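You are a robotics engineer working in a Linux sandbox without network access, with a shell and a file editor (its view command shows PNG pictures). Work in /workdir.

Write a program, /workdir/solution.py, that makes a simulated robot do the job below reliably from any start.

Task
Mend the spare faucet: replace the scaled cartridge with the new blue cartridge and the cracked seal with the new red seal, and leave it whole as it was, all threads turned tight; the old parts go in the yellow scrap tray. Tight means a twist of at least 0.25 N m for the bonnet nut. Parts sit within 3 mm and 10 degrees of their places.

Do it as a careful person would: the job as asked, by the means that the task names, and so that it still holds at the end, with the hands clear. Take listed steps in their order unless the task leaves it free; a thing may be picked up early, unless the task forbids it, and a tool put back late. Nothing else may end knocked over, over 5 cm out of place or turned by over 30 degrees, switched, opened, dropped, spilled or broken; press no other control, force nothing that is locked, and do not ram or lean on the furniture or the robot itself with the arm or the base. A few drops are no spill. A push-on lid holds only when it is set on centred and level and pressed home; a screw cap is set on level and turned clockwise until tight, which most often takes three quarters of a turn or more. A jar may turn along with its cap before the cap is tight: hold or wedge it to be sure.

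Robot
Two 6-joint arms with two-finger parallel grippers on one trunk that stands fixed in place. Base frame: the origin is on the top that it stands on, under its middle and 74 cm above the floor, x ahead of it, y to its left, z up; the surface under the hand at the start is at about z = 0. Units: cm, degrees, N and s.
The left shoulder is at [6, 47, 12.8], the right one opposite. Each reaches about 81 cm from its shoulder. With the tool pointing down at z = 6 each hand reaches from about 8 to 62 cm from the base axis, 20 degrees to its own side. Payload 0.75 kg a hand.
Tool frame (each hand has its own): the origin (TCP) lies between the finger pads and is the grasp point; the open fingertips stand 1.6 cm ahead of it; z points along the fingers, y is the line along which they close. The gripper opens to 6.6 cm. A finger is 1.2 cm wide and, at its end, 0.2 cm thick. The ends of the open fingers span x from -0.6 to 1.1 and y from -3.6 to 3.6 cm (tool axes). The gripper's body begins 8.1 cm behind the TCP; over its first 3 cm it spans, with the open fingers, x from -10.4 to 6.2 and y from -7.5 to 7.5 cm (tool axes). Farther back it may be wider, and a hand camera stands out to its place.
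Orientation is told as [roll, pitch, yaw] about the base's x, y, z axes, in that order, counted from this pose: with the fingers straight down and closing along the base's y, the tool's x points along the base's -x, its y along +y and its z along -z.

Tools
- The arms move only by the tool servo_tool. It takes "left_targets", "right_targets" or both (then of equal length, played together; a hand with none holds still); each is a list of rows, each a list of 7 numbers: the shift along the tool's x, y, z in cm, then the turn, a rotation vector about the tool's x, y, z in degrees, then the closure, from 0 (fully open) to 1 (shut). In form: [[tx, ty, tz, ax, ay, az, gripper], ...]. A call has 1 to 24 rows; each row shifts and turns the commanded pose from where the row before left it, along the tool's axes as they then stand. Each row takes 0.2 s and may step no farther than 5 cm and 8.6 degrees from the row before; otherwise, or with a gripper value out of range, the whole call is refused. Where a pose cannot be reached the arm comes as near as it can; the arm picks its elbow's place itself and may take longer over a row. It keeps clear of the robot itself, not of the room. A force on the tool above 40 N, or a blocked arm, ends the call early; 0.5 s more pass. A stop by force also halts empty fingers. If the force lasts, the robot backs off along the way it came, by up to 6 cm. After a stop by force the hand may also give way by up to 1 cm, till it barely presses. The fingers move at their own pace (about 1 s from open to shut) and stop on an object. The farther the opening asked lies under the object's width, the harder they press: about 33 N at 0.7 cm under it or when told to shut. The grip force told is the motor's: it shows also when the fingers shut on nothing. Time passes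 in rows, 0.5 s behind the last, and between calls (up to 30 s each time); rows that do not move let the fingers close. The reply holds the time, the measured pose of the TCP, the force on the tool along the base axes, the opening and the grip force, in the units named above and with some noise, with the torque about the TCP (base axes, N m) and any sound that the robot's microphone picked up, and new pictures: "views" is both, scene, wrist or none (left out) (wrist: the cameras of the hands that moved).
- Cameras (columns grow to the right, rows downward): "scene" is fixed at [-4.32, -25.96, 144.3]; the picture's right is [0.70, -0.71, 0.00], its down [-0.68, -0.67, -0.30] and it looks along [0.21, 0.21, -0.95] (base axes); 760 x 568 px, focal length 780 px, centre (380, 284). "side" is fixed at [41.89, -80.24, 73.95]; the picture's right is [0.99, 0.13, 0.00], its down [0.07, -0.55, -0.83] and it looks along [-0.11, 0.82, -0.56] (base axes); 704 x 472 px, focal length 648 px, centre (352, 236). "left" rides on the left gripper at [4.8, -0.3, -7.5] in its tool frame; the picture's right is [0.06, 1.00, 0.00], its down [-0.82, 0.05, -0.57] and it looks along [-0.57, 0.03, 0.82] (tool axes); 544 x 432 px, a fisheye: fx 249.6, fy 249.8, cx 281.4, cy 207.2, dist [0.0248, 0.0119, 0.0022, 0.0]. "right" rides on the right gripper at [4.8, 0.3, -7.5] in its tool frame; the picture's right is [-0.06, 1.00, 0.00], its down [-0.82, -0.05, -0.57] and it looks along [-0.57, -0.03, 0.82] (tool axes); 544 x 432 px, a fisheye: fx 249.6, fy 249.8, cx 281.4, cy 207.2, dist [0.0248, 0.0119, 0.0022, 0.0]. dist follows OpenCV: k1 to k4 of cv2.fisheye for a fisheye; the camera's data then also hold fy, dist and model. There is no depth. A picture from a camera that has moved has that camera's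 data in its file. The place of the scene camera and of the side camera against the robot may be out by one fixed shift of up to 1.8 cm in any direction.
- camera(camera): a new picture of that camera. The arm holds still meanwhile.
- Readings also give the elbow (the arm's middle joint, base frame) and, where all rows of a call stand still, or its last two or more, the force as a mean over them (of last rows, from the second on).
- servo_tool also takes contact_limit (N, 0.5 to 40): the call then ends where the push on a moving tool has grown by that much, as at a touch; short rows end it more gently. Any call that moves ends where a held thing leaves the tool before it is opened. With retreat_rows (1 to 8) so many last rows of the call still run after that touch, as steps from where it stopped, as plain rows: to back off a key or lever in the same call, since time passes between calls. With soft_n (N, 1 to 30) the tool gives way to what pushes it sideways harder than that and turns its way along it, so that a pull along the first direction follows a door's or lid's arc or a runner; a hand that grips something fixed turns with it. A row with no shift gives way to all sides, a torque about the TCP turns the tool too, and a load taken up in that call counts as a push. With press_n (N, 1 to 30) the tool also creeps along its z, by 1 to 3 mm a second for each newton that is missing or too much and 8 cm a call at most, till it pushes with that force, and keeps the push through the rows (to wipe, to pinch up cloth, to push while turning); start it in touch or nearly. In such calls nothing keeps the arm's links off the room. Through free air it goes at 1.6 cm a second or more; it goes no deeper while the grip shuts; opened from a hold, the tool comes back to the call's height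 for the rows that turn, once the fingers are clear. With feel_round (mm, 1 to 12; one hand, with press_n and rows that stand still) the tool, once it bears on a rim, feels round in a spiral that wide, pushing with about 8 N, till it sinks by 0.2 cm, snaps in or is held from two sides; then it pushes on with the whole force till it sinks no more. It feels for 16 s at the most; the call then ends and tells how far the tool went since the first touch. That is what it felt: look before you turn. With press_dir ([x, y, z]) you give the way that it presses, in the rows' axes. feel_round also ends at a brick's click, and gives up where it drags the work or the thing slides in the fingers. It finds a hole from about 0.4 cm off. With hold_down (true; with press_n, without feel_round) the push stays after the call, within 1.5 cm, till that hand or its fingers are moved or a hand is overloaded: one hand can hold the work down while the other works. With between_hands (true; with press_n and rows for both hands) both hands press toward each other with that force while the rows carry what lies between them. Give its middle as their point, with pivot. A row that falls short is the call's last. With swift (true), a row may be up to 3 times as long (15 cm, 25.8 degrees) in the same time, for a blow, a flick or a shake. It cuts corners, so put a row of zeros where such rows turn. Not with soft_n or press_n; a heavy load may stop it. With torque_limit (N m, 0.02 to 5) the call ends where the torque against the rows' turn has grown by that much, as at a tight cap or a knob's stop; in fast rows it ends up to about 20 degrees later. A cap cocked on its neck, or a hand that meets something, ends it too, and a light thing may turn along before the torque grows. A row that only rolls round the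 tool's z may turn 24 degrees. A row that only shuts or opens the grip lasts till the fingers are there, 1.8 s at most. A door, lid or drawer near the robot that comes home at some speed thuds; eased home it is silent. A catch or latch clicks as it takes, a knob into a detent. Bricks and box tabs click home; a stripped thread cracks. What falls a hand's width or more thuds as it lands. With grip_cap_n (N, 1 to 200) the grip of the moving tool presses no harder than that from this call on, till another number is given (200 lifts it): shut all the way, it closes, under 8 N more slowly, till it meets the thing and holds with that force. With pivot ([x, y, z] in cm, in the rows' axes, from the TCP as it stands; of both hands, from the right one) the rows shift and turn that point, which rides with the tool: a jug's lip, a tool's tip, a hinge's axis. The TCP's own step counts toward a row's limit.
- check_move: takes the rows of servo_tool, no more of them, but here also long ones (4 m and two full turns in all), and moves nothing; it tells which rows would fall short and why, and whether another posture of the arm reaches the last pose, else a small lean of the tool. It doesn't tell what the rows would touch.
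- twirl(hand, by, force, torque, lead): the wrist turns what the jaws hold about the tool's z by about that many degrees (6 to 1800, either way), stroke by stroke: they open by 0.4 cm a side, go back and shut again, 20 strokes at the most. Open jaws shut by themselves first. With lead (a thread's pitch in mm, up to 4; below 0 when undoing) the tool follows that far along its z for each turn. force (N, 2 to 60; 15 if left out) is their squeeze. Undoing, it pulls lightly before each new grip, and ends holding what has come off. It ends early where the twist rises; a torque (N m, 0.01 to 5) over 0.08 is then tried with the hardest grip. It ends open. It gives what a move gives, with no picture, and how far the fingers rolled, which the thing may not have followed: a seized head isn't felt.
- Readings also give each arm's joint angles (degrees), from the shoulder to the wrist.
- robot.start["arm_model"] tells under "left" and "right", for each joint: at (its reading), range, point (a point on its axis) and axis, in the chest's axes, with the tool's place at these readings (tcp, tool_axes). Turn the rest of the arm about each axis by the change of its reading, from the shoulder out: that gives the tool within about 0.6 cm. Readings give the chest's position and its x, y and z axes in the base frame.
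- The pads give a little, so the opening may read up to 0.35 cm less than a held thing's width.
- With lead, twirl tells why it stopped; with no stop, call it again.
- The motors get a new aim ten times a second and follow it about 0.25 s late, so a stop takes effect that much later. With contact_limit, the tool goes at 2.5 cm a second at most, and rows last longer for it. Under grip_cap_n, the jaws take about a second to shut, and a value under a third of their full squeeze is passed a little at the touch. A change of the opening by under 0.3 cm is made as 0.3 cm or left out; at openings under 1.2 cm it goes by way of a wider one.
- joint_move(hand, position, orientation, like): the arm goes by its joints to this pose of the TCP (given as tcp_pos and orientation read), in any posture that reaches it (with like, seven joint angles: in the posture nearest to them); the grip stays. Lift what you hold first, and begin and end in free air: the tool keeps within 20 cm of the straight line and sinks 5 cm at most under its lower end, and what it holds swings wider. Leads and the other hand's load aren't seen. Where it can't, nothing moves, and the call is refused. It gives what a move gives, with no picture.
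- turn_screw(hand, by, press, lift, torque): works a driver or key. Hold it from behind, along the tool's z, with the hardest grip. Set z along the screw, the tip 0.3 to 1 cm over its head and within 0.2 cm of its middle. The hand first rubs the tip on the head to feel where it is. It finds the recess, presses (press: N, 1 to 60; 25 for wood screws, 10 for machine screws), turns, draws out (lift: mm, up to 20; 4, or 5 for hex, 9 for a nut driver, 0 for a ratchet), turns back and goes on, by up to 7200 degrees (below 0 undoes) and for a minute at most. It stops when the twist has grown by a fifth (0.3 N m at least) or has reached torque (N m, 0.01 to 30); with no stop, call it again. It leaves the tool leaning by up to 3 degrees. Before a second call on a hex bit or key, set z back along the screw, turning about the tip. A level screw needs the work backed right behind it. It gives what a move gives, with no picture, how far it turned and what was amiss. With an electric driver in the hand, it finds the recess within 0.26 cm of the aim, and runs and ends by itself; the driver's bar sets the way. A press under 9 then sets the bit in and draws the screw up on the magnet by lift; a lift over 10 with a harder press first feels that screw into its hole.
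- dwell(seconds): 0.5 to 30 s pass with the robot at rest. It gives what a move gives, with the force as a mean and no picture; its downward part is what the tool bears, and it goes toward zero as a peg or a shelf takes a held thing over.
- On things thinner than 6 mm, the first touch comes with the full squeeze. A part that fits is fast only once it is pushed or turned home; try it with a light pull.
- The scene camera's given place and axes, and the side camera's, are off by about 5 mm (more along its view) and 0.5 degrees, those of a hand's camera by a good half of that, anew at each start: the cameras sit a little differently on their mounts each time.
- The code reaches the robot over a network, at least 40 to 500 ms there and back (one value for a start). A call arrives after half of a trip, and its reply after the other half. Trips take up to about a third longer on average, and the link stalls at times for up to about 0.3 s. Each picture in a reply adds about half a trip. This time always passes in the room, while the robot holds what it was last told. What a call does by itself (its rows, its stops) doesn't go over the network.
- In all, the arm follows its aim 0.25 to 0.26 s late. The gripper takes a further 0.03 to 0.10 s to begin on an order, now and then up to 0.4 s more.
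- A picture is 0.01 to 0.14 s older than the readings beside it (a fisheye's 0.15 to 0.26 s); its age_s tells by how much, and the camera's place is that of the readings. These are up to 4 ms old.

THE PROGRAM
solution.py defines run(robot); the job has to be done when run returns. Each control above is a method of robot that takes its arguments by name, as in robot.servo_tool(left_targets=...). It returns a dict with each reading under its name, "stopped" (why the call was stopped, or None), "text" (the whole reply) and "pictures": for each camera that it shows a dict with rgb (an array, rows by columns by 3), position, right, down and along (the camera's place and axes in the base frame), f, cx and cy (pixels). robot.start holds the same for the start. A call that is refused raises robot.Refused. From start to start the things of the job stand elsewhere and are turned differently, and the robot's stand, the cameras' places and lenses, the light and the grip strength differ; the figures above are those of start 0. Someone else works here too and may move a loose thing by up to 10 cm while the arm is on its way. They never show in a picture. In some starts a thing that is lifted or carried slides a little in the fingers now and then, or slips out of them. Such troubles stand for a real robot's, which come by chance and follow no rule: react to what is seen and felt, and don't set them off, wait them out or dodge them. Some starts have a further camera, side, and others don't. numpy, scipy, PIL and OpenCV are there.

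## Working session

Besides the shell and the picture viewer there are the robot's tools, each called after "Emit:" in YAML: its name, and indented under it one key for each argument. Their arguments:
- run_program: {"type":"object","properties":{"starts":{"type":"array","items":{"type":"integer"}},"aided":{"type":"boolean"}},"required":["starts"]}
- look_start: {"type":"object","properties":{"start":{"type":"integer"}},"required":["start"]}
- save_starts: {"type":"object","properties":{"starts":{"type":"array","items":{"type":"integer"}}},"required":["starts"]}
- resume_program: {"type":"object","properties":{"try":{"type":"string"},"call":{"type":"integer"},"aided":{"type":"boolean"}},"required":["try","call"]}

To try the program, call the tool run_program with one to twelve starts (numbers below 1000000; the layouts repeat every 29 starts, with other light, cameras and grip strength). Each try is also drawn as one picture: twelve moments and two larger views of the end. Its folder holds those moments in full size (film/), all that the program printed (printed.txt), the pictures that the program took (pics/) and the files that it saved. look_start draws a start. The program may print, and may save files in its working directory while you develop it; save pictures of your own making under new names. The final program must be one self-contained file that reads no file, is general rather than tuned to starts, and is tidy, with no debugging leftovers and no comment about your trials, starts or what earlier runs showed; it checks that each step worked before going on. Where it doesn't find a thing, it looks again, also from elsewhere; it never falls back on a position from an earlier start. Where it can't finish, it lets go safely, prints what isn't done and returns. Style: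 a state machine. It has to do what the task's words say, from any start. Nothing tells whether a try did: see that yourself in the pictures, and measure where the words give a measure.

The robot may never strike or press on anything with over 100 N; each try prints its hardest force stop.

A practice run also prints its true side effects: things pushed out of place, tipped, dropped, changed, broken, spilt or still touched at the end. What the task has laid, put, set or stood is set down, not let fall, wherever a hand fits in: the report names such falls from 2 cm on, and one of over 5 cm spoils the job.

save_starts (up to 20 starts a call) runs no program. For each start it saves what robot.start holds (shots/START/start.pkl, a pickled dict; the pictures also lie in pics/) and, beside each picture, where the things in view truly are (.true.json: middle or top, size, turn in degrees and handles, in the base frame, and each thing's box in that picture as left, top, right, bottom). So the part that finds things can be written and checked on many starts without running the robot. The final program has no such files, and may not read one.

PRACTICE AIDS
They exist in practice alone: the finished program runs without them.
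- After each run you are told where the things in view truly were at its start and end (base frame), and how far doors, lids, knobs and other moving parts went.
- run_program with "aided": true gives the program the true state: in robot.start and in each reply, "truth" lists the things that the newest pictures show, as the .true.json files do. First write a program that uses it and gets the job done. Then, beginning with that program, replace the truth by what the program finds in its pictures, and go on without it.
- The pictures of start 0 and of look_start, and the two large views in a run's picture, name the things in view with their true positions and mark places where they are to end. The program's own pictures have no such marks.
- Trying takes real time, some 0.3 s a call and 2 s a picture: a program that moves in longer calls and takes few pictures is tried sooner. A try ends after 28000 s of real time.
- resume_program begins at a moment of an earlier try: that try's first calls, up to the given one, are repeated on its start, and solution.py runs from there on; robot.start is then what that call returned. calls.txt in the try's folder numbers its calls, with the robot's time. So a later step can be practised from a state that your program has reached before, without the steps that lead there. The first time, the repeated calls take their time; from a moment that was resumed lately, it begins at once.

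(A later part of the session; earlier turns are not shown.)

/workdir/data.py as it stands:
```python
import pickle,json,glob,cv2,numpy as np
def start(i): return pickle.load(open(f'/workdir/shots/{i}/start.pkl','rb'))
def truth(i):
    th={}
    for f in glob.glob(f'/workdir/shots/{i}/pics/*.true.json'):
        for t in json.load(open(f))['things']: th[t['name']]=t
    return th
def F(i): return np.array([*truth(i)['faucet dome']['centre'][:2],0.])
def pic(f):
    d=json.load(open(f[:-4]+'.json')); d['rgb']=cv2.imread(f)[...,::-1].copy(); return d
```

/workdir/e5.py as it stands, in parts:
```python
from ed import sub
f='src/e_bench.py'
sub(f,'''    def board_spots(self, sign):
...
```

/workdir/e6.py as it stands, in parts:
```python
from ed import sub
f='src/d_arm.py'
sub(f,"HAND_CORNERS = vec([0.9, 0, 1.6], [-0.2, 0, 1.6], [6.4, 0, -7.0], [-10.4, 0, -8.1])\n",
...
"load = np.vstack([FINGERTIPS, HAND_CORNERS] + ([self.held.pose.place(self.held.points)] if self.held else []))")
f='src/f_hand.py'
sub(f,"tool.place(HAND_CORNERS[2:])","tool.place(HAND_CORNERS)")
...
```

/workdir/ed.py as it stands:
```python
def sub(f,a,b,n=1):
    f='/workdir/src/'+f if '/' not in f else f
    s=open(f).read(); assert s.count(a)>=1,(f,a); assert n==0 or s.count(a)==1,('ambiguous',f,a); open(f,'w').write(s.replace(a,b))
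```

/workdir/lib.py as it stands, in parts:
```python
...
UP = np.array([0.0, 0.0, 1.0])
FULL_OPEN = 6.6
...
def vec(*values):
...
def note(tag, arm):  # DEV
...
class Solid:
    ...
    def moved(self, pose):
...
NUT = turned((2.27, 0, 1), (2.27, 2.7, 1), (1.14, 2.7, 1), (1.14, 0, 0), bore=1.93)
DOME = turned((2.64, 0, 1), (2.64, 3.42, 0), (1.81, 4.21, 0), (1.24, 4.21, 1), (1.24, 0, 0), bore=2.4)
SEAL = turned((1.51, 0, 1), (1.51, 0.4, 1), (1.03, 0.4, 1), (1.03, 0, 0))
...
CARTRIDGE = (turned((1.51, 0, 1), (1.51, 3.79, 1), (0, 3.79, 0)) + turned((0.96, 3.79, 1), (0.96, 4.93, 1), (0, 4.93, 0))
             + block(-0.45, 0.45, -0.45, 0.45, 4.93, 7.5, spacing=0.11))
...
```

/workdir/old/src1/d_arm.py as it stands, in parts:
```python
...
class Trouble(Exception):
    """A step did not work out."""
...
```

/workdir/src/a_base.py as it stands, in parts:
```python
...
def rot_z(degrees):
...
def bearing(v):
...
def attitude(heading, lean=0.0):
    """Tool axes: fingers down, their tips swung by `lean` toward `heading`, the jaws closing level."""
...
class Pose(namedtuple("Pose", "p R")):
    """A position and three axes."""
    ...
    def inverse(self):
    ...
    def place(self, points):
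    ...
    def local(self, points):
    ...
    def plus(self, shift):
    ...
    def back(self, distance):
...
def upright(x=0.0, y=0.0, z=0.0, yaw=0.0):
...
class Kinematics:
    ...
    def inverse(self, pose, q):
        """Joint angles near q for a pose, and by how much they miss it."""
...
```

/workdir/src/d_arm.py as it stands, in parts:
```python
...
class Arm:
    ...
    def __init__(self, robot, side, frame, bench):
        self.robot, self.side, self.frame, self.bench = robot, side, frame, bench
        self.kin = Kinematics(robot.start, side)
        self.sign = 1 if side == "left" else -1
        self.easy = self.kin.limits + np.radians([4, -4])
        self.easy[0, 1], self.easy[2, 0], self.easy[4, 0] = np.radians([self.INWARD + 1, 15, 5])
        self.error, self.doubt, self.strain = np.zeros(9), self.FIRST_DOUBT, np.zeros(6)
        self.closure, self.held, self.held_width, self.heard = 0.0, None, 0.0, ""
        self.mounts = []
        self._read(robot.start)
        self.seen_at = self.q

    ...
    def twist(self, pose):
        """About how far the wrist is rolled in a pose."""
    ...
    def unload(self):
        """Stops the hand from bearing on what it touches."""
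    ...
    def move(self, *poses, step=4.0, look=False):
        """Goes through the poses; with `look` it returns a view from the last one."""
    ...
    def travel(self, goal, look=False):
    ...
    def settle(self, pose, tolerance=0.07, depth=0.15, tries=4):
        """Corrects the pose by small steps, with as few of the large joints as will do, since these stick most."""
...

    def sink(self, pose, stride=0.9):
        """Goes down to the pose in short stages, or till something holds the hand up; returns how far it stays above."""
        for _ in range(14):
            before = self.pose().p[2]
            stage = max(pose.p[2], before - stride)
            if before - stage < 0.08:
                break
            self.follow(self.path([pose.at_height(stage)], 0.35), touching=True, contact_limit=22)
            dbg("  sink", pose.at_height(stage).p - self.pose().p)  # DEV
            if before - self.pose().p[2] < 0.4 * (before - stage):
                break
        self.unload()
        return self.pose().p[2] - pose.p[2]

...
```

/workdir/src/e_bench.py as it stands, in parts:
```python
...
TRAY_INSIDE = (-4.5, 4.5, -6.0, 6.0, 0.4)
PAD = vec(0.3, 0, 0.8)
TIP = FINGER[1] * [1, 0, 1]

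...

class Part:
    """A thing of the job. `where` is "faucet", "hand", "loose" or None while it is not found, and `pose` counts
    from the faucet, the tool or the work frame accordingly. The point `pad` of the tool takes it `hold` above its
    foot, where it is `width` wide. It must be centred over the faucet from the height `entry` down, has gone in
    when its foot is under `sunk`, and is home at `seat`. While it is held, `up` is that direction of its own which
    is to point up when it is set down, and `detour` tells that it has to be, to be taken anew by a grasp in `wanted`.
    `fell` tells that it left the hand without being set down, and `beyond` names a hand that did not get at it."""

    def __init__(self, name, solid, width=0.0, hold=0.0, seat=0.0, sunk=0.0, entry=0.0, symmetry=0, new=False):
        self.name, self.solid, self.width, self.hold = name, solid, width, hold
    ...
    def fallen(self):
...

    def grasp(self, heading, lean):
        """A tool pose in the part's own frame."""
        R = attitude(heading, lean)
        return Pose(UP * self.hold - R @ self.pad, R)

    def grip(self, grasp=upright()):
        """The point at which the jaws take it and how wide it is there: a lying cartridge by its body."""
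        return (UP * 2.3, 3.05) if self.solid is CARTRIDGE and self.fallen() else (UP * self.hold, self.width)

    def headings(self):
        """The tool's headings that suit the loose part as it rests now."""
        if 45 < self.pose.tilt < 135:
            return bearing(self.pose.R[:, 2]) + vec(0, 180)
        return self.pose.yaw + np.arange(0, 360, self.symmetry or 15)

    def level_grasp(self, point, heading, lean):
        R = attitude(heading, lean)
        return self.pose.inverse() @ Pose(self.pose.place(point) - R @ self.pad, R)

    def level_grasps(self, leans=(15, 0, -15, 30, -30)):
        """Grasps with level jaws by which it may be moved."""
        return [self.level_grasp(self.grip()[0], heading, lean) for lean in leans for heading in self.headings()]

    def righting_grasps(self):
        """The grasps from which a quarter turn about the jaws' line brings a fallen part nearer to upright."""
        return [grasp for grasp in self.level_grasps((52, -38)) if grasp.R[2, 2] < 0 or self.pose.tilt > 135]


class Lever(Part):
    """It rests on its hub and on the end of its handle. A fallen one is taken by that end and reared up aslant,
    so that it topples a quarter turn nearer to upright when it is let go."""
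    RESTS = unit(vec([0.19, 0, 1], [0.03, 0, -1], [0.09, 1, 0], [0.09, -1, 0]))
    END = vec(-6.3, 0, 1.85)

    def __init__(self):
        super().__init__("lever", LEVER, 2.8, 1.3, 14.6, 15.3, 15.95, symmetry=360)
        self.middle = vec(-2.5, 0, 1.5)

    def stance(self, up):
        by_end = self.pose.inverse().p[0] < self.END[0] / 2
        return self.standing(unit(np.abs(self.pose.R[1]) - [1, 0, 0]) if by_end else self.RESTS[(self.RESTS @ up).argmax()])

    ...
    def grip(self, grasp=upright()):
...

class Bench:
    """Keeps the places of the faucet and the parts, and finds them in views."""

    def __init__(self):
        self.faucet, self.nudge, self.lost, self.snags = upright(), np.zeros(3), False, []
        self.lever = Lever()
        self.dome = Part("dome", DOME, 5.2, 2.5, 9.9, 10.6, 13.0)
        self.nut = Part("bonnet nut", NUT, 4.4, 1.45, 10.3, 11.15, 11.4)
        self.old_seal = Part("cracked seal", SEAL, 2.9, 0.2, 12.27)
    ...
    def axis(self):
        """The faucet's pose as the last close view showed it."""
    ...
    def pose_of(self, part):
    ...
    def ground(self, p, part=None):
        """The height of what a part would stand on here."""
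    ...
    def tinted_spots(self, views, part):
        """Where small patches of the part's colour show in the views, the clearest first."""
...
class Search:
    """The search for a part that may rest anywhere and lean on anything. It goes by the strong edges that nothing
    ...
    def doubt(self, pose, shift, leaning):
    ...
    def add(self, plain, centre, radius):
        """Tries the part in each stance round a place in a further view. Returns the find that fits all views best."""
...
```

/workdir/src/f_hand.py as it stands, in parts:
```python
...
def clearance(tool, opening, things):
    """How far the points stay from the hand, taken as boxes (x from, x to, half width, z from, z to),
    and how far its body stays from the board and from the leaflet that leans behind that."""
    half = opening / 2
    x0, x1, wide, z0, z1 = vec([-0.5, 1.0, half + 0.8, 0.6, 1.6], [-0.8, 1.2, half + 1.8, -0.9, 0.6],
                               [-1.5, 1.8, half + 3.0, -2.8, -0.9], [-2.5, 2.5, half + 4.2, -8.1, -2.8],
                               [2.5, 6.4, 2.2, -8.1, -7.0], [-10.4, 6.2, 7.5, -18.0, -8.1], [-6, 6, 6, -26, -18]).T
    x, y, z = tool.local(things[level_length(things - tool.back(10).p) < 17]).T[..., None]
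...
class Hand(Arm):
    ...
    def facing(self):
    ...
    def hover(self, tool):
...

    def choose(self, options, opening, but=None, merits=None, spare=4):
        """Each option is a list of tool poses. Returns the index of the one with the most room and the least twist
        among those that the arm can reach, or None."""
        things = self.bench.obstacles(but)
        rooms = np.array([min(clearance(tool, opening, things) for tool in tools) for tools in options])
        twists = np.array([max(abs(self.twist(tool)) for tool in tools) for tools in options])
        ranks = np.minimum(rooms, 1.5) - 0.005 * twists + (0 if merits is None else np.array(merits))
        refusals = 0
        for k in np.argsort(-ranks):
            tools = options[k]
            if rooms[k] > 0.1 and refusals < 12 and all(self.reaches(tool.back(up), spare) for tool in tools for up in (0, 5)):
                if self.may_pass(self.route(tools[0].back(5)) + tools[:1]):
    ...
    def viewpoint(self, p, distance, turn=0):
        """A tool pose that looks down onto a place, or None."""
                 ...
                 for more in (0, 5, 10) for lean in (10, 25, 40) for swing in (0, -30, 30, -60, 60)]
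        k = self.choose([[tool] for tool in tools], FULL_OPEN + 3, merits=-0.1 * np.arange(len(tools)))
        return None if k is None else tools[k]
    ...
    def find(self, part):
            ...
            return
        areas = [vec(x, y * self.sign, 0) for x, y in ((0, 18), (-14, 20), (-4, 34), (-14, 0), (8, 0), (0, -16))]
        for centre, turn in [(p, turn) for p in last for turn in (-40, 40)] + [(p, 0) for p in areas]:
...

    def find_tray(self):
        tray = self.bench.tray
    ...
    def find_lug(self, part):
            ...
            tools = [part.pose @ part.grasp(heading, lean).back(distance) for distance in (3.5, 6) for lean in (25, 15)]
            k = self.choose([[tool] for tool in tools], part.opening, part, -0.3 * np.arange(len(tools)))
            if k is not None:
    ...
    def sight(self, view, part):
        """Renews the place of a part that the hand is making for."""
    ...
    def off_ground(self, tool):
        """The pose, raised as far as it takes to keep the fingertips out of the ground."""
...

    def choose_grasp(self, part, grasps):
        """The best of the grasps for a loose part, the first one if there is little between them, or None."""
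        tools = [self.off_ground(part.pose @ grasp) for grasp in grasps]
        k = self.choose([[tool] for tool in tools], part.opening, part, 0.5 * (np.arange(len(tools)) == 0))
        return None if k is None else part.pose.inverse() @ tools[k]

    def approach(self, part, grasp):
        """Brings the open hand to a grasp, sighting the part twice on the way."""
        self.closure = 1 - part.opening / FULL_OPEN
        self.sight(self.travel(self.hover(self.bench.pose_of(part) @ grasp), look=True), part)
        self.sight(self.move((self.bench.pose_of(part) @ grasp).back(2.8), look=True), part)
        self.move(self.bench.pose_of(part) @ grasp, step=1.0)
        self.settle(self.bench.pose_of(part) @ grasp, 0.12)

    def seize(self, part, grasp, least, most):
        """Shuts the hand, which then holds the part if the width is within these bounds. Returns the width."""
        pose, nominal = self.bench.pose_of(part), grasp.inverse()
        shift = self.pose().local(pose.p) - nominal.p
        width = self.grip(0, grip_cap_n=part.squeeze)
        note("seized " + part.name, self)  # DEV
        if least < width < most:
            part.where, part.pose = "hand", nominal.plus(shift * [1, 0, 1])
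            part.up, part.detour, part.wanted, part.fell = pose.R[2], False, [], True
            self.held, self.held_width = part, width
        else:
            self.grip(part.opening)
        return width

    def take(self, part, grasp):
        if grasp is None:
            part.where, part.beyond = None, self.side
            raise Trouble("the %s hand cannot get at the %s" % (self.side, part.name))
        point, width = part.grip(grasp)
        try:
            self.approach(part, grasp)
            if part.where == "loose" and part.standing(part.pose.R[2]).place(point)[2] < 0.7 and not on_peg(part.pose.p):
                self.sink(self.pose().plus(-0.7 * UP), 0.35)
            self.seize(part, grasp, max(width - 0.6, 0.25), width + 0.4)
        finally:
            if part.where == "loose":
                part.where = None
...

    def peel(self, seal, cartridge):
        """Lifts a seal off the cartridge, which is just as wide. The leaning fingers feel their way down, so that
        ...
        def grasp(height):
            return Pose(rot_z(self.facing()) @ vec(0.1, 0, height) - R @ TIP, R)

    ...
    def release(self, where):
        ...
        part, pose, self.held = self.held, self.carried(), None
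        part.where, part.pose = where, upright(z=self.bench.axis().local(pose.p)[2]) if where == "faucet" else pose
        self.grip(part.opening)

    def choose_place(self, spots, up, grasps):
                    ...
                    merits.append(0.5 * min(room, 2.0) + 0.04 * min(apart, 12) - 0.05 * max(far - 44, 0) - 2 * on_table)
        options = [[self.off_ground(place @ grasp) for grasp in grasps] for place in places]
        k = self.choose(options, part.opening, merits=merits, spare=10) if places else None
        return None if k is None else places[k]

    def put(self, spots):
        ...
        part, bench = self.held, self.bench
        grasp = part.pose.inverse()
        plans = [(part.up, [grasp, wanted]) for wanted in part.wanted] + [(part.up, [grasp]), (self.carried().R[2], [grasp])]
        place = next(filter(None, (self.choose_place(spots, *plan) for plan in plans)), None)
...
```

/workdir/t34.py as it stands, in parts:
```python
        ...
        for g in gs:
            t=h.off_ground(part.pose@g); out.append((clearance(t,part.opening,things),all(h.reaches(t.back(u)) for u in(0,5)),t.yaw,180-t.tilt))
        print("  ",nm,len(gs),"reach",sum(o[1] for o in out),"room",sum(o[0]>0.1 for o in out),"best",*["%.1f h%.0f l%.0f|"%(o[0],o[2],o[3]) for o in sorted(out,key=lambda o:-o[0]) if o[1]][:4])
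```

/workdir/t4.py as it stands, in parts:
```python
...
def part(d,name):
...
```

```bash
cd /workdir; cat > e8.py <<'E'
from ed import sub
s=open("src/e_bench.py").read()
a=s.index("    def grasp(self, heading, lean):"); b=s.index("class Lever(Part):")
s=s[:a]+'''    def grasp(self, heading, lean):
        R = attitude(heading, lean)
        return Grasp(Pose(UP * self.hold - R @ self.pad, R), self.width, self.opening)

    def holds(self):
        """Points, jaw lines and widths by which it may be taken: the usual ones, and those for cramped places."""
        if self.solid is CARTRIDGE and self.fallen():
            return [[(UP * z, way, width) for way in COMPASS[:12]] for z, width in ((2.3, 3.05), (4.4, 1.9))]
        usual = [(UP * self.hold, way, self.width) for way in COMPASS[:12:self.symmetry // 15 or 1]]
        wall = {SEAL: (1.27, 0.2, 0.6), NUT: (1.7, 2.4, 1.2), DOME: (1.9, 3.8, 1.4)}.get(self.solid)
        walls = [(wall[0] * way + UP * wall[1], way, wall[2]) for way in COMPASS] if wall else []
        faces = [((self.width / 2 - 0.6) * way + UP * self.height / 2, UP, self.height) for way in COMPASS]
        return usual, walls + faces * (self.solid in (NUT, DOME))

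    def level_grasps(self, holds=None, leans=(15, 0, -15, 30, -30)):
        """Grasps with level jaws by which the loose part may be moved."""
        usual, cramped = holds or self.holds()
        up, grasps = self.pose.R[2], []
        least = min(abs(up @ line) for _, line, _ in usual + cramped)
        for k, (point, line, width) in enumerate(usual + cramped):
            if abs(up @ line) < least + 0.12 and (k < len(usual) or up @ (point - self.middle) > -0.7):
                for R in (attitude(bearing(self.pose.R @ line) + turn, lean) for lean in leans for turn in (-90, 90)):
                    tool = self.pose.inverse() @ Pose(self.pose.place(point) - R @ self.pad, R)
                    grasps.append(Grasp(tool, width, self.opening) if k < len(usual) else Grasp(tool, width, width + 1.1, -1.0))
        return grasps

    def righting_grasps(self):
        """The grasps from which a quarter turn about the jaws' line brings a fallen part nearer to upright."""
        return [grasp for grasp in self.level_grasps((self.holds()[0], []), (52, -38)) if grasp.R[2, 2] < 0 or self.pose.tilt > 135]


'''+s[b:]
a=s.index("    def grip(self, grasp=upright()):\n        on_side"); b=s.index("class Bench:")
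s=s[:a]+'''    def handle(self, x):
        return [(vec(x, 0, 1.85), vec(0, 1, 0), 2.14 + 0.09 * x), (vec(x, 0, 1.85), UP, 0.7)]

    def holds(self):
        return [(UP * self.hold, vec(0, 1, 0), self.width), (UP * 1.2, UP, 2.5)], self.handle(-2.8) + self.handle(-4.5)

    def righting_grasps(self):
        return [grasp for grasp in self.level_grasps((self.handle(-6.3), []), (45, 37, 29, -45, -37, -29)) if grasp.R[0, 2] > 0]


'''+s[b:]
s=s.replace('''    END = vec(-6.3, 0, 1.85)
''','').replace("by_end = self.pose.inverse().p[0] < self.END[0] / 2","by_end = self.pose.local(self.pad)[0] < -5.5")
s=s.replace('''class Part:
''','''class Grasp(Pose):
    """A tool pose in a part's own frame, with the part's width there, the opening to come with and its merit."""

    def __new__(cls, pose, width, opening, merit=0.0):
        grasp = super().__new__(cls, *pose)
        grasp.width, grasp.opening, grasp.merit = width, opening, merit
        return grasp


class Part:
''')
s=s.replace('''PAD = vec(0.3, 0, 0.8)
''','''COMPASS = [rot_z(heading)[:, 0] for heading in range(0, 360, 15)]
PAD = vec(0.3, 0, 0.8)
''')
open("src/e_bench.py","w").write(s)

sub("f_hand.py",'''    x0, x1, wide, z0, z1 = vec([-0.5, 1.0, half + 0.8, 0.6, 1.6], [-0.8, 1.2, half + 1.8, -0.9, 0.6],
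''','''    x0, x1, wide, z0, z1 = vec([-0.3, 1.0, half + 0.55, 1.1, 1.6], [-0.4, 1.0, half + 0.9, 0.6, 1.1],
                               [-0.6, 1.1, half + 1.35, -0.1, 0.6], [-0.8, 1.2, half + 1.85, -0.9, -0.1],
''')
sub("f_hand.py",'''    def choose(self, options, opening, but=None, merits=None, spare=4):
        """Each option is a list of tool poses. Returns''','''    def choose(self, options, but=None, merits=0.0, spare=4):
        """Each option is a list of tool poses with their openings. Returns''')
sub("f_hand.py",'''        rooms = np.array([min(clearance(tool, opening, things) for tool in tools) for tools in options])
        twists = np.array([max(abs(self.twist(tool)) for tool in tools) for tools in options])
        ranks = np.minimum(rooms, 1.5) - 0.005 * twists + (0 if merits is None else np.array(merits))
        refusals = 0
        for k in np.argsort(-ranks):
            tools = options[k]
''','''        rooms = np.array([min(clearance(tool, opening, things) for tool, opening in option) for option in options])
        twists = np.array([max(abs(self.twist(tool)) for tool, _ in option) for option in options])
        refusals = 0
        for k in np.argsort(0.005 * twists - np.minimum(rooms, 1.5) - merits):
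            tools = [tool for tool, _ in options[k]]
''')
sub("f_hand.py","self.choose([[tool] for tool in tools], FULL_OPEN + 3, merits=","self.choose([[(tool, FULL_OPEN + 3)] for tool in tools], merits=")
sub("f_hand.py","self.choose([[tool] for tool in tools], part.opening, part, -0.3","self.choose([[(tool, part.opening)] for tool in tools], part, -0.3")
s=open("src/f_hand.py").read()
a=s.index("        areas = [vec(x"); b=s.index("    def find_tray")
s=s[:a]+'''        areas = [vec(x, y * self.sign, 0) for x, y in ((4, 16), (-10, 18), (-8, 36), (8, 34), (-12, 0), (10, 0), (2, -16))]
        for centre, turn in [(p, turn) for p in last for turn in (-40, 40)] + [(p, 0) for p in areas]:
            tool = self.viewpoint(centre, 22, turn)
            if tool is None:
                continue
            view = self.travel(tool, look=True)
            if part.new and any(self.confirm(part, lead) for lead in bench.tinted_spots([view], part)):
                return
            lead = Search(bench, part).add(view, (centre + view.pose.p) / 2, 18)
            if lead.share > 0.3 and self.confirm(part, lead.pose.place(part.middle)):
                return
        part.beyond = self.side
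        raise Trouble("the %s hand does not find the %s" % (self.side, part.name))

    def confirm(self, part, p):
        """Looks for a part at a place from close by, and from further sides till there is no doubt. Tells whether it is there."""
        search = Search(self.bench, part)
        for tool in filter(None, (self.viewpoint(p, 9 + part.height, turn) for turn in (0, 65, -65))):
            found = search.add(self.travel(tool, look=True), p, 4)
            p = found.pose.place(part.middle)
            if found.share > (0.6 + found.leaning, 0.5, 0.37)[len(search.views) - 1]:
                part.where, part.pose = "loose", found.pose
                return True
            if found.share < (0.25, 0.32, 1)[len(search.views) - 1]:
                break
        return False

'''+s[b:]
a=s.index("    def choose_grasp("); b=s.index("    def peel(")
s=s[:a]+'''    def choose_grasp(self, part, grasps):
        """The best of the grasps for a loose part, the first one if there is little between them, or None."""
        options = [[(self.off_ground(part.pose @ grasp), grasp.opening)] for grasp in grasps]
        k = self.choose(options, part, [grasp.merit + 0.5 * (grasp is grasps[0]) for grasp in grasps])
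        return None if k is None else Grasp(part.pose.inverse() @ options[k][0][0], grasps[k].width, grasps[k].opening)

    def approach(self, part, grasp):
        """Brings the open hand to a grasp, sighting the part twice on the way."""
        self.closure, self.opening = 1 - grasp.opening / FULL_OPEN, grasp.opening
        self.sight(self.travel(self.hover(self.bench.pose_of(part) @ grasp), look=True), part)
        self.sight(self.move((self.bench.pose_of(part) @ grasp).back(2.8), look=True), part)
        self.move(self.bench.pose_of(part) @ grasp, step=1.0)
        self.settle(self.bench.pose_of(part) @ grasp, 0.12)

    def seize(self, part, grasp, least, most):
        """Shuts the hand, which then holds the part if the width is within these bounds."""
        pose, nominal = self.bench.pose_of(part), grasp.inverse()
        shift = self.pose().local(pose.p) - nominal.p
        width = self.grip(0, grip_cap_n=part.squeeze)
        note("seized " + part.name, self)  # DEV
        if least < width < most:
            part.where, part.pose = "hand", nominal.plus(shift * [1, 0, 1])
            part.up, part.detour, part.wanted, part.fell = pose.R[2], False, [], True
            self.held, self.held_width = part, width
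        else:
            self.grip(self.opening)

    def take(self, part, grasp):
        """Takes hold of a part. For a flat one the fingertips go right down onto the ground."""
        if grasp is None:
            part.where, part.beyond = None, self.side
            raise Trouble("the %s hand cannot get at the %s" % (self.side, part.name))
        try:
            self.approach(part, grasp)
            pad = self.pose().place(part.pad)
            if (self.bench.pose_of(part) @ grasp).place(part.pad)[2] < self.bench.ground(pad) + 0.7:
                self.touch_down(part)
            self.seize(part, grasp, max(grasp.width - 0.6, 0.25), grasp.width + 0.4)
        finally:
            if part.where == "loose":
                part.where = None
        if self.held is None:
            part.where, part.pose = None, self.bench.pose_of(part)
            self.move(self.pose().back(4))
            raise Trouble("the %s was missed" % part.name)

    def touch_down(self, part):
        self.sink(self.pose().plus(-0.7 * UP), 0.35, unload=False)

'''+s[b:]
open("src/f_hand.py","w").write(s)
sub("f_hand.py","            return Pose(rot_z(self.facing()) @ vec(0.1, 0, height) - R @ TIP, R)","            return Grasp(Pose(rot_z(self.facing()) @ vec(0.1, 0, height) - R @ TIP, R), seal.width, seal.opening)")
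sub("f_hand.py",'''        part.where, part.pose = where, upright(z=self.bench.axis().local(pose.p)[2]) if where == "faucet" else pose
        self.grip(part.opening)''','''        part.where, part.pose = where, upright(z=self.bench.axis().local(pose.p)[2]) if where == "faucet" else pose
        self.grip(self.opening)''')
sub("f_hand.py",'''        options = [[self.off_ground(place @ grasp) for grasp in grasps] for place in places]
        k = self.choose(options, part.opening, merits=merits, spare=10) if places else None
''','''        options = [[(self.off_ground(place @ grasp), grasp.opening) for grasp in grasps] for place in places]
        k = self.choose(options, merits=merits, spare=10)
''')
sub("f_hand.py","        grasp = part.pose.inverse()\n        plans","        grasp = Grasp(part.pose.inverse(), self.held_width, self.opening)\n        plans")
sub("d_arm.py",'''        self.closure, self.held, self.held_width, self.heard = 0.0, None, 0.0, ""
''','''        self.closure, self.opening, self.held, self.held_width, self.heard = 0.0, FULL_OPEN, None, 0.0, ""
''')
sub("d_arm.py","def sink(self, pose, stride=0.9):","def sink(self, pose, stride=0.9, unload=True):")
sub("d_arm.py","        self.unload()\n        return self.pose().p[2] - pose.p[2]","        if unload:\n            self.unload()\n        return self.pose().p[2] - pose.p[2]")
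E
PYTHONPATH=. python3 e8.py; python3 build.py lib; sed -i 's/clearance(t,part.opening,things)/clearance(t,g.opening,things)/; s/t.yaw,180-t.tilt))/t.yaw,180-t.tilt,g.width))/; s/"%.1f h%.0f l%.0f|"%(o\[0\],o\[2\],o\[3\])/"%.1f h%.0f l%.0f w%.1f|"%(o[0],o[2],o[3],o[4])/' t34.py; python3 t34.py; grep -n "part.grip\|\.headings\|level_grasp(\|\.search(" src/*.py fake.py dev_*.py
```

```text
== (14, 15) lever [ -0.01 -17.96   0.47] 3/15 frame [34.22 -4.5   0.  ] [('new cartridge', array([  2.2, -15.6,   0.8])), ('tray', array([ 8. , 20.4,  0.8]))]
   level 30 reach 30 room 16 best 2.6 h-177 l0 w1.7| 2.6 h3 l0 w1.7| 2.5 h3 l15 w1.7| 2.4 h-177 l15 w1.7|
   right 1 reach 1 room 0 best 0.0 h3 l7 w2.8|
== (164, 166) lever [ -1.27 -10.64   1.06] 33/11 frame [34.5  -5.86  0.  ] [('new cartridge', array([-19.9, -18.5,  -0.1])), ('tray', array([ 7.9, 20.5,  0.8]))]
   level 30 reach 24 room 8 best 1.8 h33 l30 w1.7| 1.5 h-147 l15 w1.7| 1.2 h-147 l0 w1.7| 1.2 h33 l30 w1.9|
   right 1 reach 1 room 0 best 0.0 h33 l31 w2.8|
== (146, 147) bonnet nut [-7.96 12.24  3.17] 19/90 frame [27.78 -0.07  0.  ] [('lever', array([-4.4, 11.3,  1.1])), ('dome', array([-0.5, 18.4,  0.6])), ('tray', array([ 8.1, 20.7,  0.8]))]
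   level 180 reach 91 room 115 best 1.9 h-161 l30 w1.2| 1.9 h-161 l15 w1.2| 1.9 h19 l15 w1.2| 1.9 h19 l0 w1.2|
   right 2 reach 0 room 0 best
== (179, 180) cracked seal [ 0.39 26.41  0.76] -2/0 frame [35.14  4.14  0.  ] [('lever', array([-4.3, 10.8,  1.1])), ('dome', array([12.4,  9.5,  0.8])), ('bonnet nut', array([-0. , 21. ,  0.8])), ('tray', array([ 8.2, 20.7,  0.8]))]
   level 360 reach 336 room 88 best 1.0 h-32 l15 w0.6| 1.0 h-197 l15 w0.6| 1.0 h-17 l15 w0.6| 1.0 h-32 l30 w0.6|
   right 24 reach 21 room 2 best 0.2 h-57 l20 w2.9| 0.1 h-42 l20 w2.9| 0.0 h-27 l20 w2.9| 0.0 h-12 l20 w2.9|
== (185, 186) cracked seal [ 2.62 11.62  0.92] -2/0 frame [33.78 12.07  0.  ] [('lever', array([-2.9, 12.4,  1.2])), ('dome', array([10.8, 10.1,  0.8])), ('bonnet nut', array([ 0.2, 21.1,  0.9])), ('tray', array([ 8.2, 20.6,  0.8]))]
   level 360 reach 338 room 16 best 0.7 h-167 l15 w0.6| 0.6 h-152 l0 w0.6| 0.5 h28 l15 w0.6| 0.5 h73 l15 w0.6|
   right 24 reach 21 room 0 best 0.0 h-54 l20 w2.9| 0.0 h-39 l20 w2.9| 0.0 h-24 l20 w2.9| 0.0 h-9 l20 w2.9|
== (171, 172) dome [ -3.65 -20.63   5.3 ] 87/142 frame [34.5  -5.86  0.  ] [('new cartridge', array([-19.9, -18.5,  -0.1])), ('tray', array([ 7.9, 20.5,  0.8]))]
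   level 20 reach 20 room 20 best 0.7 h-93 l30 w5.2| 0.7 h87 l30 w5.2| 0.7 h-93 l30 w5.2| 0.7 h-105 l30 w5.2|
   right 8 reach 8 room 6 best 0.8 h87 l52 w5.2| 0.7 h75 l52 w5.2| 0.7 h-93 l38 w5.2| 0.7 h-105 l38 w5.2|
== (100, 101) new seal [ -4.59 -23.72   1.88] -29/38 frame [28.86 10.08  0.  ] [('new cartridge', array([  0.2, -19.4,   0.8])), ('tray', array([ 8.2, 20.7,  0.8]))]
   level 60 reach 45 room 30 best 2.0 h-41 l15 w0.6| 1.9 h-29 l15 w0.6| 1.9 h-221 l0 w0.6| 1.9 h-41 l0 w0.6|
   right 24 reach 7 room 6 best 1.2 h-239 l20 w2.9| 1.0 h-190 l16 w2.9| 0.7 h-176 l24 w2.9| 0.6 h-226 l13 w2.9|
== (119, 120) lever [-1.83 23.32  1.45] -72/53 frame [35.42  5.29  0.  ] [('tray', array([ 7.8, 20.7,  0.8]))]
   level 30 reach 30 room 10 best 1.1 h-69 l15 w0.7| 1.1 h-249 l30 w0.7| 1.1 h-249 l15 w0.7| 1.0 h-69 l0 w0.7|
   right 6 reach 6 room 6 best 2.5 h-69 l45 w0.7| 2.5 h-69 l29 w0.7| 2.5 h-69 l37 w0.7| 2.5 h-249 l37 w0.7|
```

```bash
cd /workdir; cat fake.py
```

```text
"""Kinematic stand-in with perfect sight, for dry runs: catches crashes, unreachable poses, lack of room, bad rows."""
import numpy as np, os, sys, json, importlib.util, io, time, traceback
from scipy.spatial.transform import Rotation as Rot
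import data
class Refused(Exception): pass
class Fake:
    Refused=Refused
    def __init__(s,i,L,seed=None):
        s.L=L; s.start=data.start(i); T=data.truth(i); s.F=data.F(i); s.notes=[]
        s.kin={h:L.Kinematics(s.start,h) for h in ('left','right')}; s.q={h:s.kin[h].home.copy() for h in s.kin}
        s.c={h:s.kin[h].forward(s.q[h])[0] for h in s.kin}; s.w={h:6.6 for h in s.kin}; s.t=0; s.n=0; s.pics=0
        s.b=b=L.Bench(); b.tray.where,b.tray.pose='loose',L.upright(8,20.5,.87); b.seal.where,b.seal.pose='loose',L.upright(-4,-24,1.7)
        c=[t for n,t in T.items() if 'blue cart' in n][0]; p=np.array(c['centre'])-s.F; s.rng=np.random.RandomState((seed or 0)+7*i); s.seed=seed
        b.cartridge.where='loose'
        yaw=c['yaw']+90 if seed is None else s.rng.uniform(0,360)
        b.cartridge.pose=L.upright(p[0],p[1],c['foot_top_z'][0],yaw) if c['tilt']<5 else L.Pose(p+[3.75,0,0],L.rot_z(180)@L.rot_y(90)@L.rot_z(70))
        s.held={h:None for h in s.kin}; s.turns=0.; s.heard=''; s.takes=0; s.drop=((seed//10)%100,seed%10) if (seed or 0)>=1000 else None
    def tool(s,h): return s.kin[h].forward(s.q[h])[0].plus(-s.F)
    def world(s,part):
        if part.where=='hand': return s.tool([h for h in s.held if s.held[h] is part][0])@part.pose
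        return s.b.pose_of(part)
    def twin(s,part): return [p for p in s.b.parts if p.name==part.name][0]
    def rep(s,views=None,stopped=None):
        r=dict(s.start); r['t']=round(s.t,1); r['text']=s.heard; s.heard=''; r['stopped']=stopped; s.n+=1
        for h in s.kin:
            p,R=s.kin[h].forward(s.q[h])[0]; r[h+'_tcp_pos']=list(p); r[h+'_orientation']=list(Rot.from_matrix(R@np.diag([-1,1,-1])).as_euler('xyz',degrees=True))
            r[h+'_joint angles']=list(np.degrees(np.insert(s.q[h],2,0))); r[h+'_width']=s.w[h]
        s.pics+=bool(views); return r
    def say(s,*a):
        a=' '.join(str(x) for x in a)
        if not s.notes or s.notes[-1][:22]!=a[:22]: s.notes.append(a); s.L.dbg('!!!',a)
    def lands(s,part):
        L=s.L
        if part is s.b.lever and part.where=='loose' and part.pose.R[2,0]<-.4:
            up=part.pose.R[2]; rest=part.RESTS[(part.RESTS@(up*[0,1,1])).argmax()]; ax=np.cross(part.pose.R@rest,L.UP); a=np.arccos(up@rest)
            s.say('topples',up.round(2)); part.pose=L.Pose(part.pose.p,L.rot(L.unit(ax)*a)@part.pose.R)
        if part.where=='loose' and min(abs(part.pose.tilt-t) for t in (0,11,90,180))>4: s.say('TILTED',part.name,part.pose.tilt)
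        if part.where=='loose': part.pose=part.pose.plus((s.floor(part,part.pose)-part.pose.place(part.solid.edges[:,:3])[:,2].min())*s.L.UP)
    def floor(s,part,pose):
        if np.hypot(*pose.p[:2])<1.5: return 10.9 if part is s.b.nut else part.seat
        return s.b.ground(pose.place(part.middle),part)
    def servo_tool(s,left_targets=None,right_targets=None,views=None,**k):
        L,b=s.L,s.b; h,rows=('left',left_targets) if left_targets else ('right',right_targets); stopped=None
        assert 1<=len(rows)<=24; json.dumps([rows,k])
        if k.get('press_n',0)>20: s.heard='heard: snap'
        for r in rows:
            assert np.linalg.norm(r[:3])<=5 and np.linalg.norm(r[3:6])<=(24 if r[3]==r[4]==0 else 8.6) and 0<=r[6]<=1,r
            s.c[h]=goal=s.c[h]@L.Pose(np.array(r[:3]),L.rot(np.radians(r[3:6]))); part=s.held[h]; s.t+=.2
            if part and r[6]<.99:
                pose=s.world(part); s.held[h]=None; on=np.hypot(*pose.p[:2])<1; low=pose.place(part.points)[:,2].min()-s.floor(part,pose)
                if low>.4: s.say('dropped',part.name,low)
                if on and part.symmetry and abs(L.wrap(pose.yaw))>8: s.say('WRONG YAW',part.name,pose.yaw)
                part.where,part.pose=('faucet',L.upright(z=pose.p[2])) if on else ('loose',pose); s.lands(part); part=None
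            if part is b.nut and np.hypot(*s.world(part).p[:2])<1 and s.world(part).p[2]<11 and abs(r[5])>.5 and r[3]==0:
                s.turns=min(s.turns-r[5]/360,4.4)
                if s.turns<0 and 'torque_limit' in k: s.turns=0; stopped='torque'; s.c[h]=s.kin[h].forward(s.q[h])[0]; break
                part.pose=(s.tool(h).inverse()@s.world(part).at_height(10.3+s.turns*.6/4.4))
            elif part:
                pose=goal.plus(-s.F)@part.pose; low=pose.place(part.points)[:,2].min()-s.floor(part,pose)
                if part is b.nut and s.turns<4.39: goal=goal.at_height(s.tool(h).p[2])
                elif low<0: goal=goal.plus(-low*L.UP)
            s.q[h],m=s.kin[h].inverse(goal,s.q[h]); lim=s.kin[h].limits
            if m>0.5 or s.q[h][0]>np.radians(76) or (s.q[h]<lim[:,0]).any() or (s.q[h]>lim[:,1]).any(): s.say('short',h,round(m,2),(goal.p-s.F).round(1),np.degrees(s.q[h]).round())
            if abs(np.degrees(s.q[h][4]))<7: s.say('singular',h,(goal.p-s.F).round(1),np.degrees(s.q[h]).round())
            t=s.tool(h)
            if not part:
                s.w[h]=6.6*(1-r[6])
                if r[6]>.99 or 'grip_cap_n' in k and k['grip_cap_n']<20:
                    best=[]
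                    for p in b.parts[:-1]:
                        if p.where in('faucet','loose'):
                            x,y,z=t.local(b.pose_of(p).place(p.solid.edges[:,:3])).T; m=(z<1.62)&(z>-1.1)&(x>-.16-.2*(1.62-z))&(x<.876+.075*(1.62-z))&(abs(y)<3.3)
                            if m.sum()>2: best.append((round(np.ptp(y[m]),2),-b.parts.index(p),p))
                    if best and r[6]<.99: s.w[h]=max(s.w[h],max(best)[0]-.06)
                    elif best: w,_,p=max(best); p.pose,p.where=t.inverse()@b.pose_of(p),'hand'; s.held[h]=p; s.w[h]=w-.06; s.takes+=1
            elif s.drop and s.takes==s.drop[0] and s.world(part).p[2]>5 and np.hypot(*s.world(part).p[:2])>9:
                st=part.stances(); st=st[s.drop[1]%len(st)]; c=s.world(part).p; things=b.obstacles()
                for _ in range(300):
                    q=c+s.rng.uniform(-9,9,3); pose=L.upright(q[0],q[1],b.ground(q),s.rng.uniform(0,360))@st
                    if np.linalg.norm(pose.place(part.points)[:,None,:2]-things[:,:2],axis=-1).min()>1 and not L.inside(L.SLAB,q,-2): break
                part.where,part.pose=('loose',pose); s.held[h]=None; s.w[h]=0; s.drop=None; s.say('SLIP',part.name,pose.p.round(),round(pose.tilt)); s.c[h]=s.kin[h].forward(s.q[h])[0]; stopped='left the tool'; break
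            for p in b.at('loose')+b.at('faucet')+[None]:
                pts=b.pose_of(p).place(p.points) if p else np.vstack([L.BODY.edges[::29,:3],L.SLAB_RIM[0]])
                near=np.abs(t.local(pts)[:,1])<s.w[h]/2+.25; near&=t.local(pts)[:,2]>-5
                if (~near).any() and L.clearance(t,s.w[h],pts[~near])<.01 and not (p and p.where=='faucet' and np.hypot(*t.p[:2])<1.5): s.say('hand hits',p.name if p else 'body',t.p.round(1))
                if part and np.hypot(*s.world(part).p[:2])>.6 and np.linalg.norm(s.world(part).place(part.points)[:,None]-pts,axis=-1).min()<.3 and not (p is b.tray and b.in_tray(s.world(part).p,1.5)): s.say('load hits',p.name if p else 'body',t.p.round(1))
            if (t.place(L.HAND_BODY)@[1,0,-.35]).max()>19.5: s.say('leaflet',t.p.round(1),(t.place(L.HAND_BODY)@[1,0,-.35]).max())
            if t.place(np.vstack([L.HAND_CORNERS,L.FINGERTIPS*[1,.5,1]]))[:,2].min()<-.1: s.say('floor',t.p.round(1))
        s.t+=0.6+.2*bool(views); return s.rep(views,stopped)
    def camera(s,camera): s.t+=0.3; return s.rep(True)
    def check_move(s,**k):
        s.t+=.2; rows=list(k.values())[0]; assert len(rows)<=24; return dict(text='fine')
def load(i,seed):
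    sp=importlib.util.spec_from_file_location('sol',os.environ.get('SOL','/workdir/solution.py')); L=importlib.util.module_from_spec(sp); sp.loader.exec_module(L)
    L.Arm.FRICTION=np.zeros(6)+1e-4; L.Arm.felt_strain=lambda s:(s.kin.inverse(f.c[s.side],s.q)[0]-s.q)[[1,2]]; L.dump=lambda r:None; f=Fake(i,L,seed); L.START=1; B=L.Bench
    class V:
        def __init__(s,p=None): s.pose=L.upright(); s.marks=np.ones(3)*50
        def posed(s,p): return s
    L.View=V; L.find_board=lambda v:(L.upright(*f.F),.9); L.Arm.look=lambda s,p=None:V(); L.logged=lambda *a:None
    B.sight_faucet=lambda s,v,c=None:True
    def loose(s,v,part,slack=.5):
        t=f.twin(part); w=f.world(t)
        if np.linalg.norm(w.p-part.pose.p)>1.5 or abs(w.tilt-part.pose.tilt)>25: return False
        part.pose=part.pose.plus(w.p-part.pose.p); return True
    B.sight_loose=loose
    def held(s,v,arm): arm.held.pose=L.Pose(f.twin(arm.held).pose.p,arm.held.pose.R)
    B.sight_held=lambda s,v,arm:held(s,v,arm) or True; B.sight_seal=lambda s,v,part:np.hypot(*f.world(f.twin(part)).p[:2])<1
    B.sight_lug=lambda s,v,pose:.5*round(np.cos(np.radians(pose.yaw-f.world(f.b.cartridge).yaw)))
    B.gauge=lambda s,v,part,*a,**k:(f.world(f.twin(part)).p[2],.6*(np.hypot(*f.world(f.twin(part)).p[:2])<1))
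    B.tinted_spots=lambda s,v,part:[f.world(f.twin(part)).place(L.UP*2)]
    def search(s,v,part,c,r):
        w=f.world(f.twin(part)); ok=L.level_length(w.place(part.middle)-c)<r+.5
        return (w@L.upright(yaw=-90*(w.yaw%360//90)) if part.symmetry==90 and w.tilt<5 else w),.6*ok
    B.search=search
    def tray(s,v): s.tray.where,s.tray.pose='loose',f.b.tray.pose; return True
    B.search_tray=tray
    return L,f
def one(a):
    i,seed=(int(a),None) if ':' not in a else [int(x) for x in a.split(':')]
    L,f=load(i,seed); out=io.StringIO(); L.DBG[:]=[out]; t0=time.process_time(); so=sys.stdout; sys.stdout=pr=io.StringIO()
    L.run(f); sys.stdout=so; open('/tmp/fake_%s.txt'%a,'w').write(out.getvalue())
    park=[l.split('[')[1].split(']')[0].split()[:2]+[l.split('] ')[1].split()[0]] for l in out.getvalue().splitlines() if l.startswith('== down')]
    return '@@ %s t %.0f calls %d pics %d cpu %.0f | %s | %s | %s'%(a,f.t,f.n,f.pics,time.process_time()-t0,' '.join('%.0f,%.0f%s'%(float(x),float(y),h) for x,y,h in park),pr.getvalue().strip().replace('\n',' / ')[-330:].replace('The faucet is mended.','OK'),f.notes[:5] or '')
if __name__=='__main__':
    os.environ['OMP_NUM_THREADS']='1'
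    from multiprocessing import Pool
    for r in Pool(min(os.cpu_count(),8)).imap(one,sys.argv[1:]): print(r,flush=True)
```

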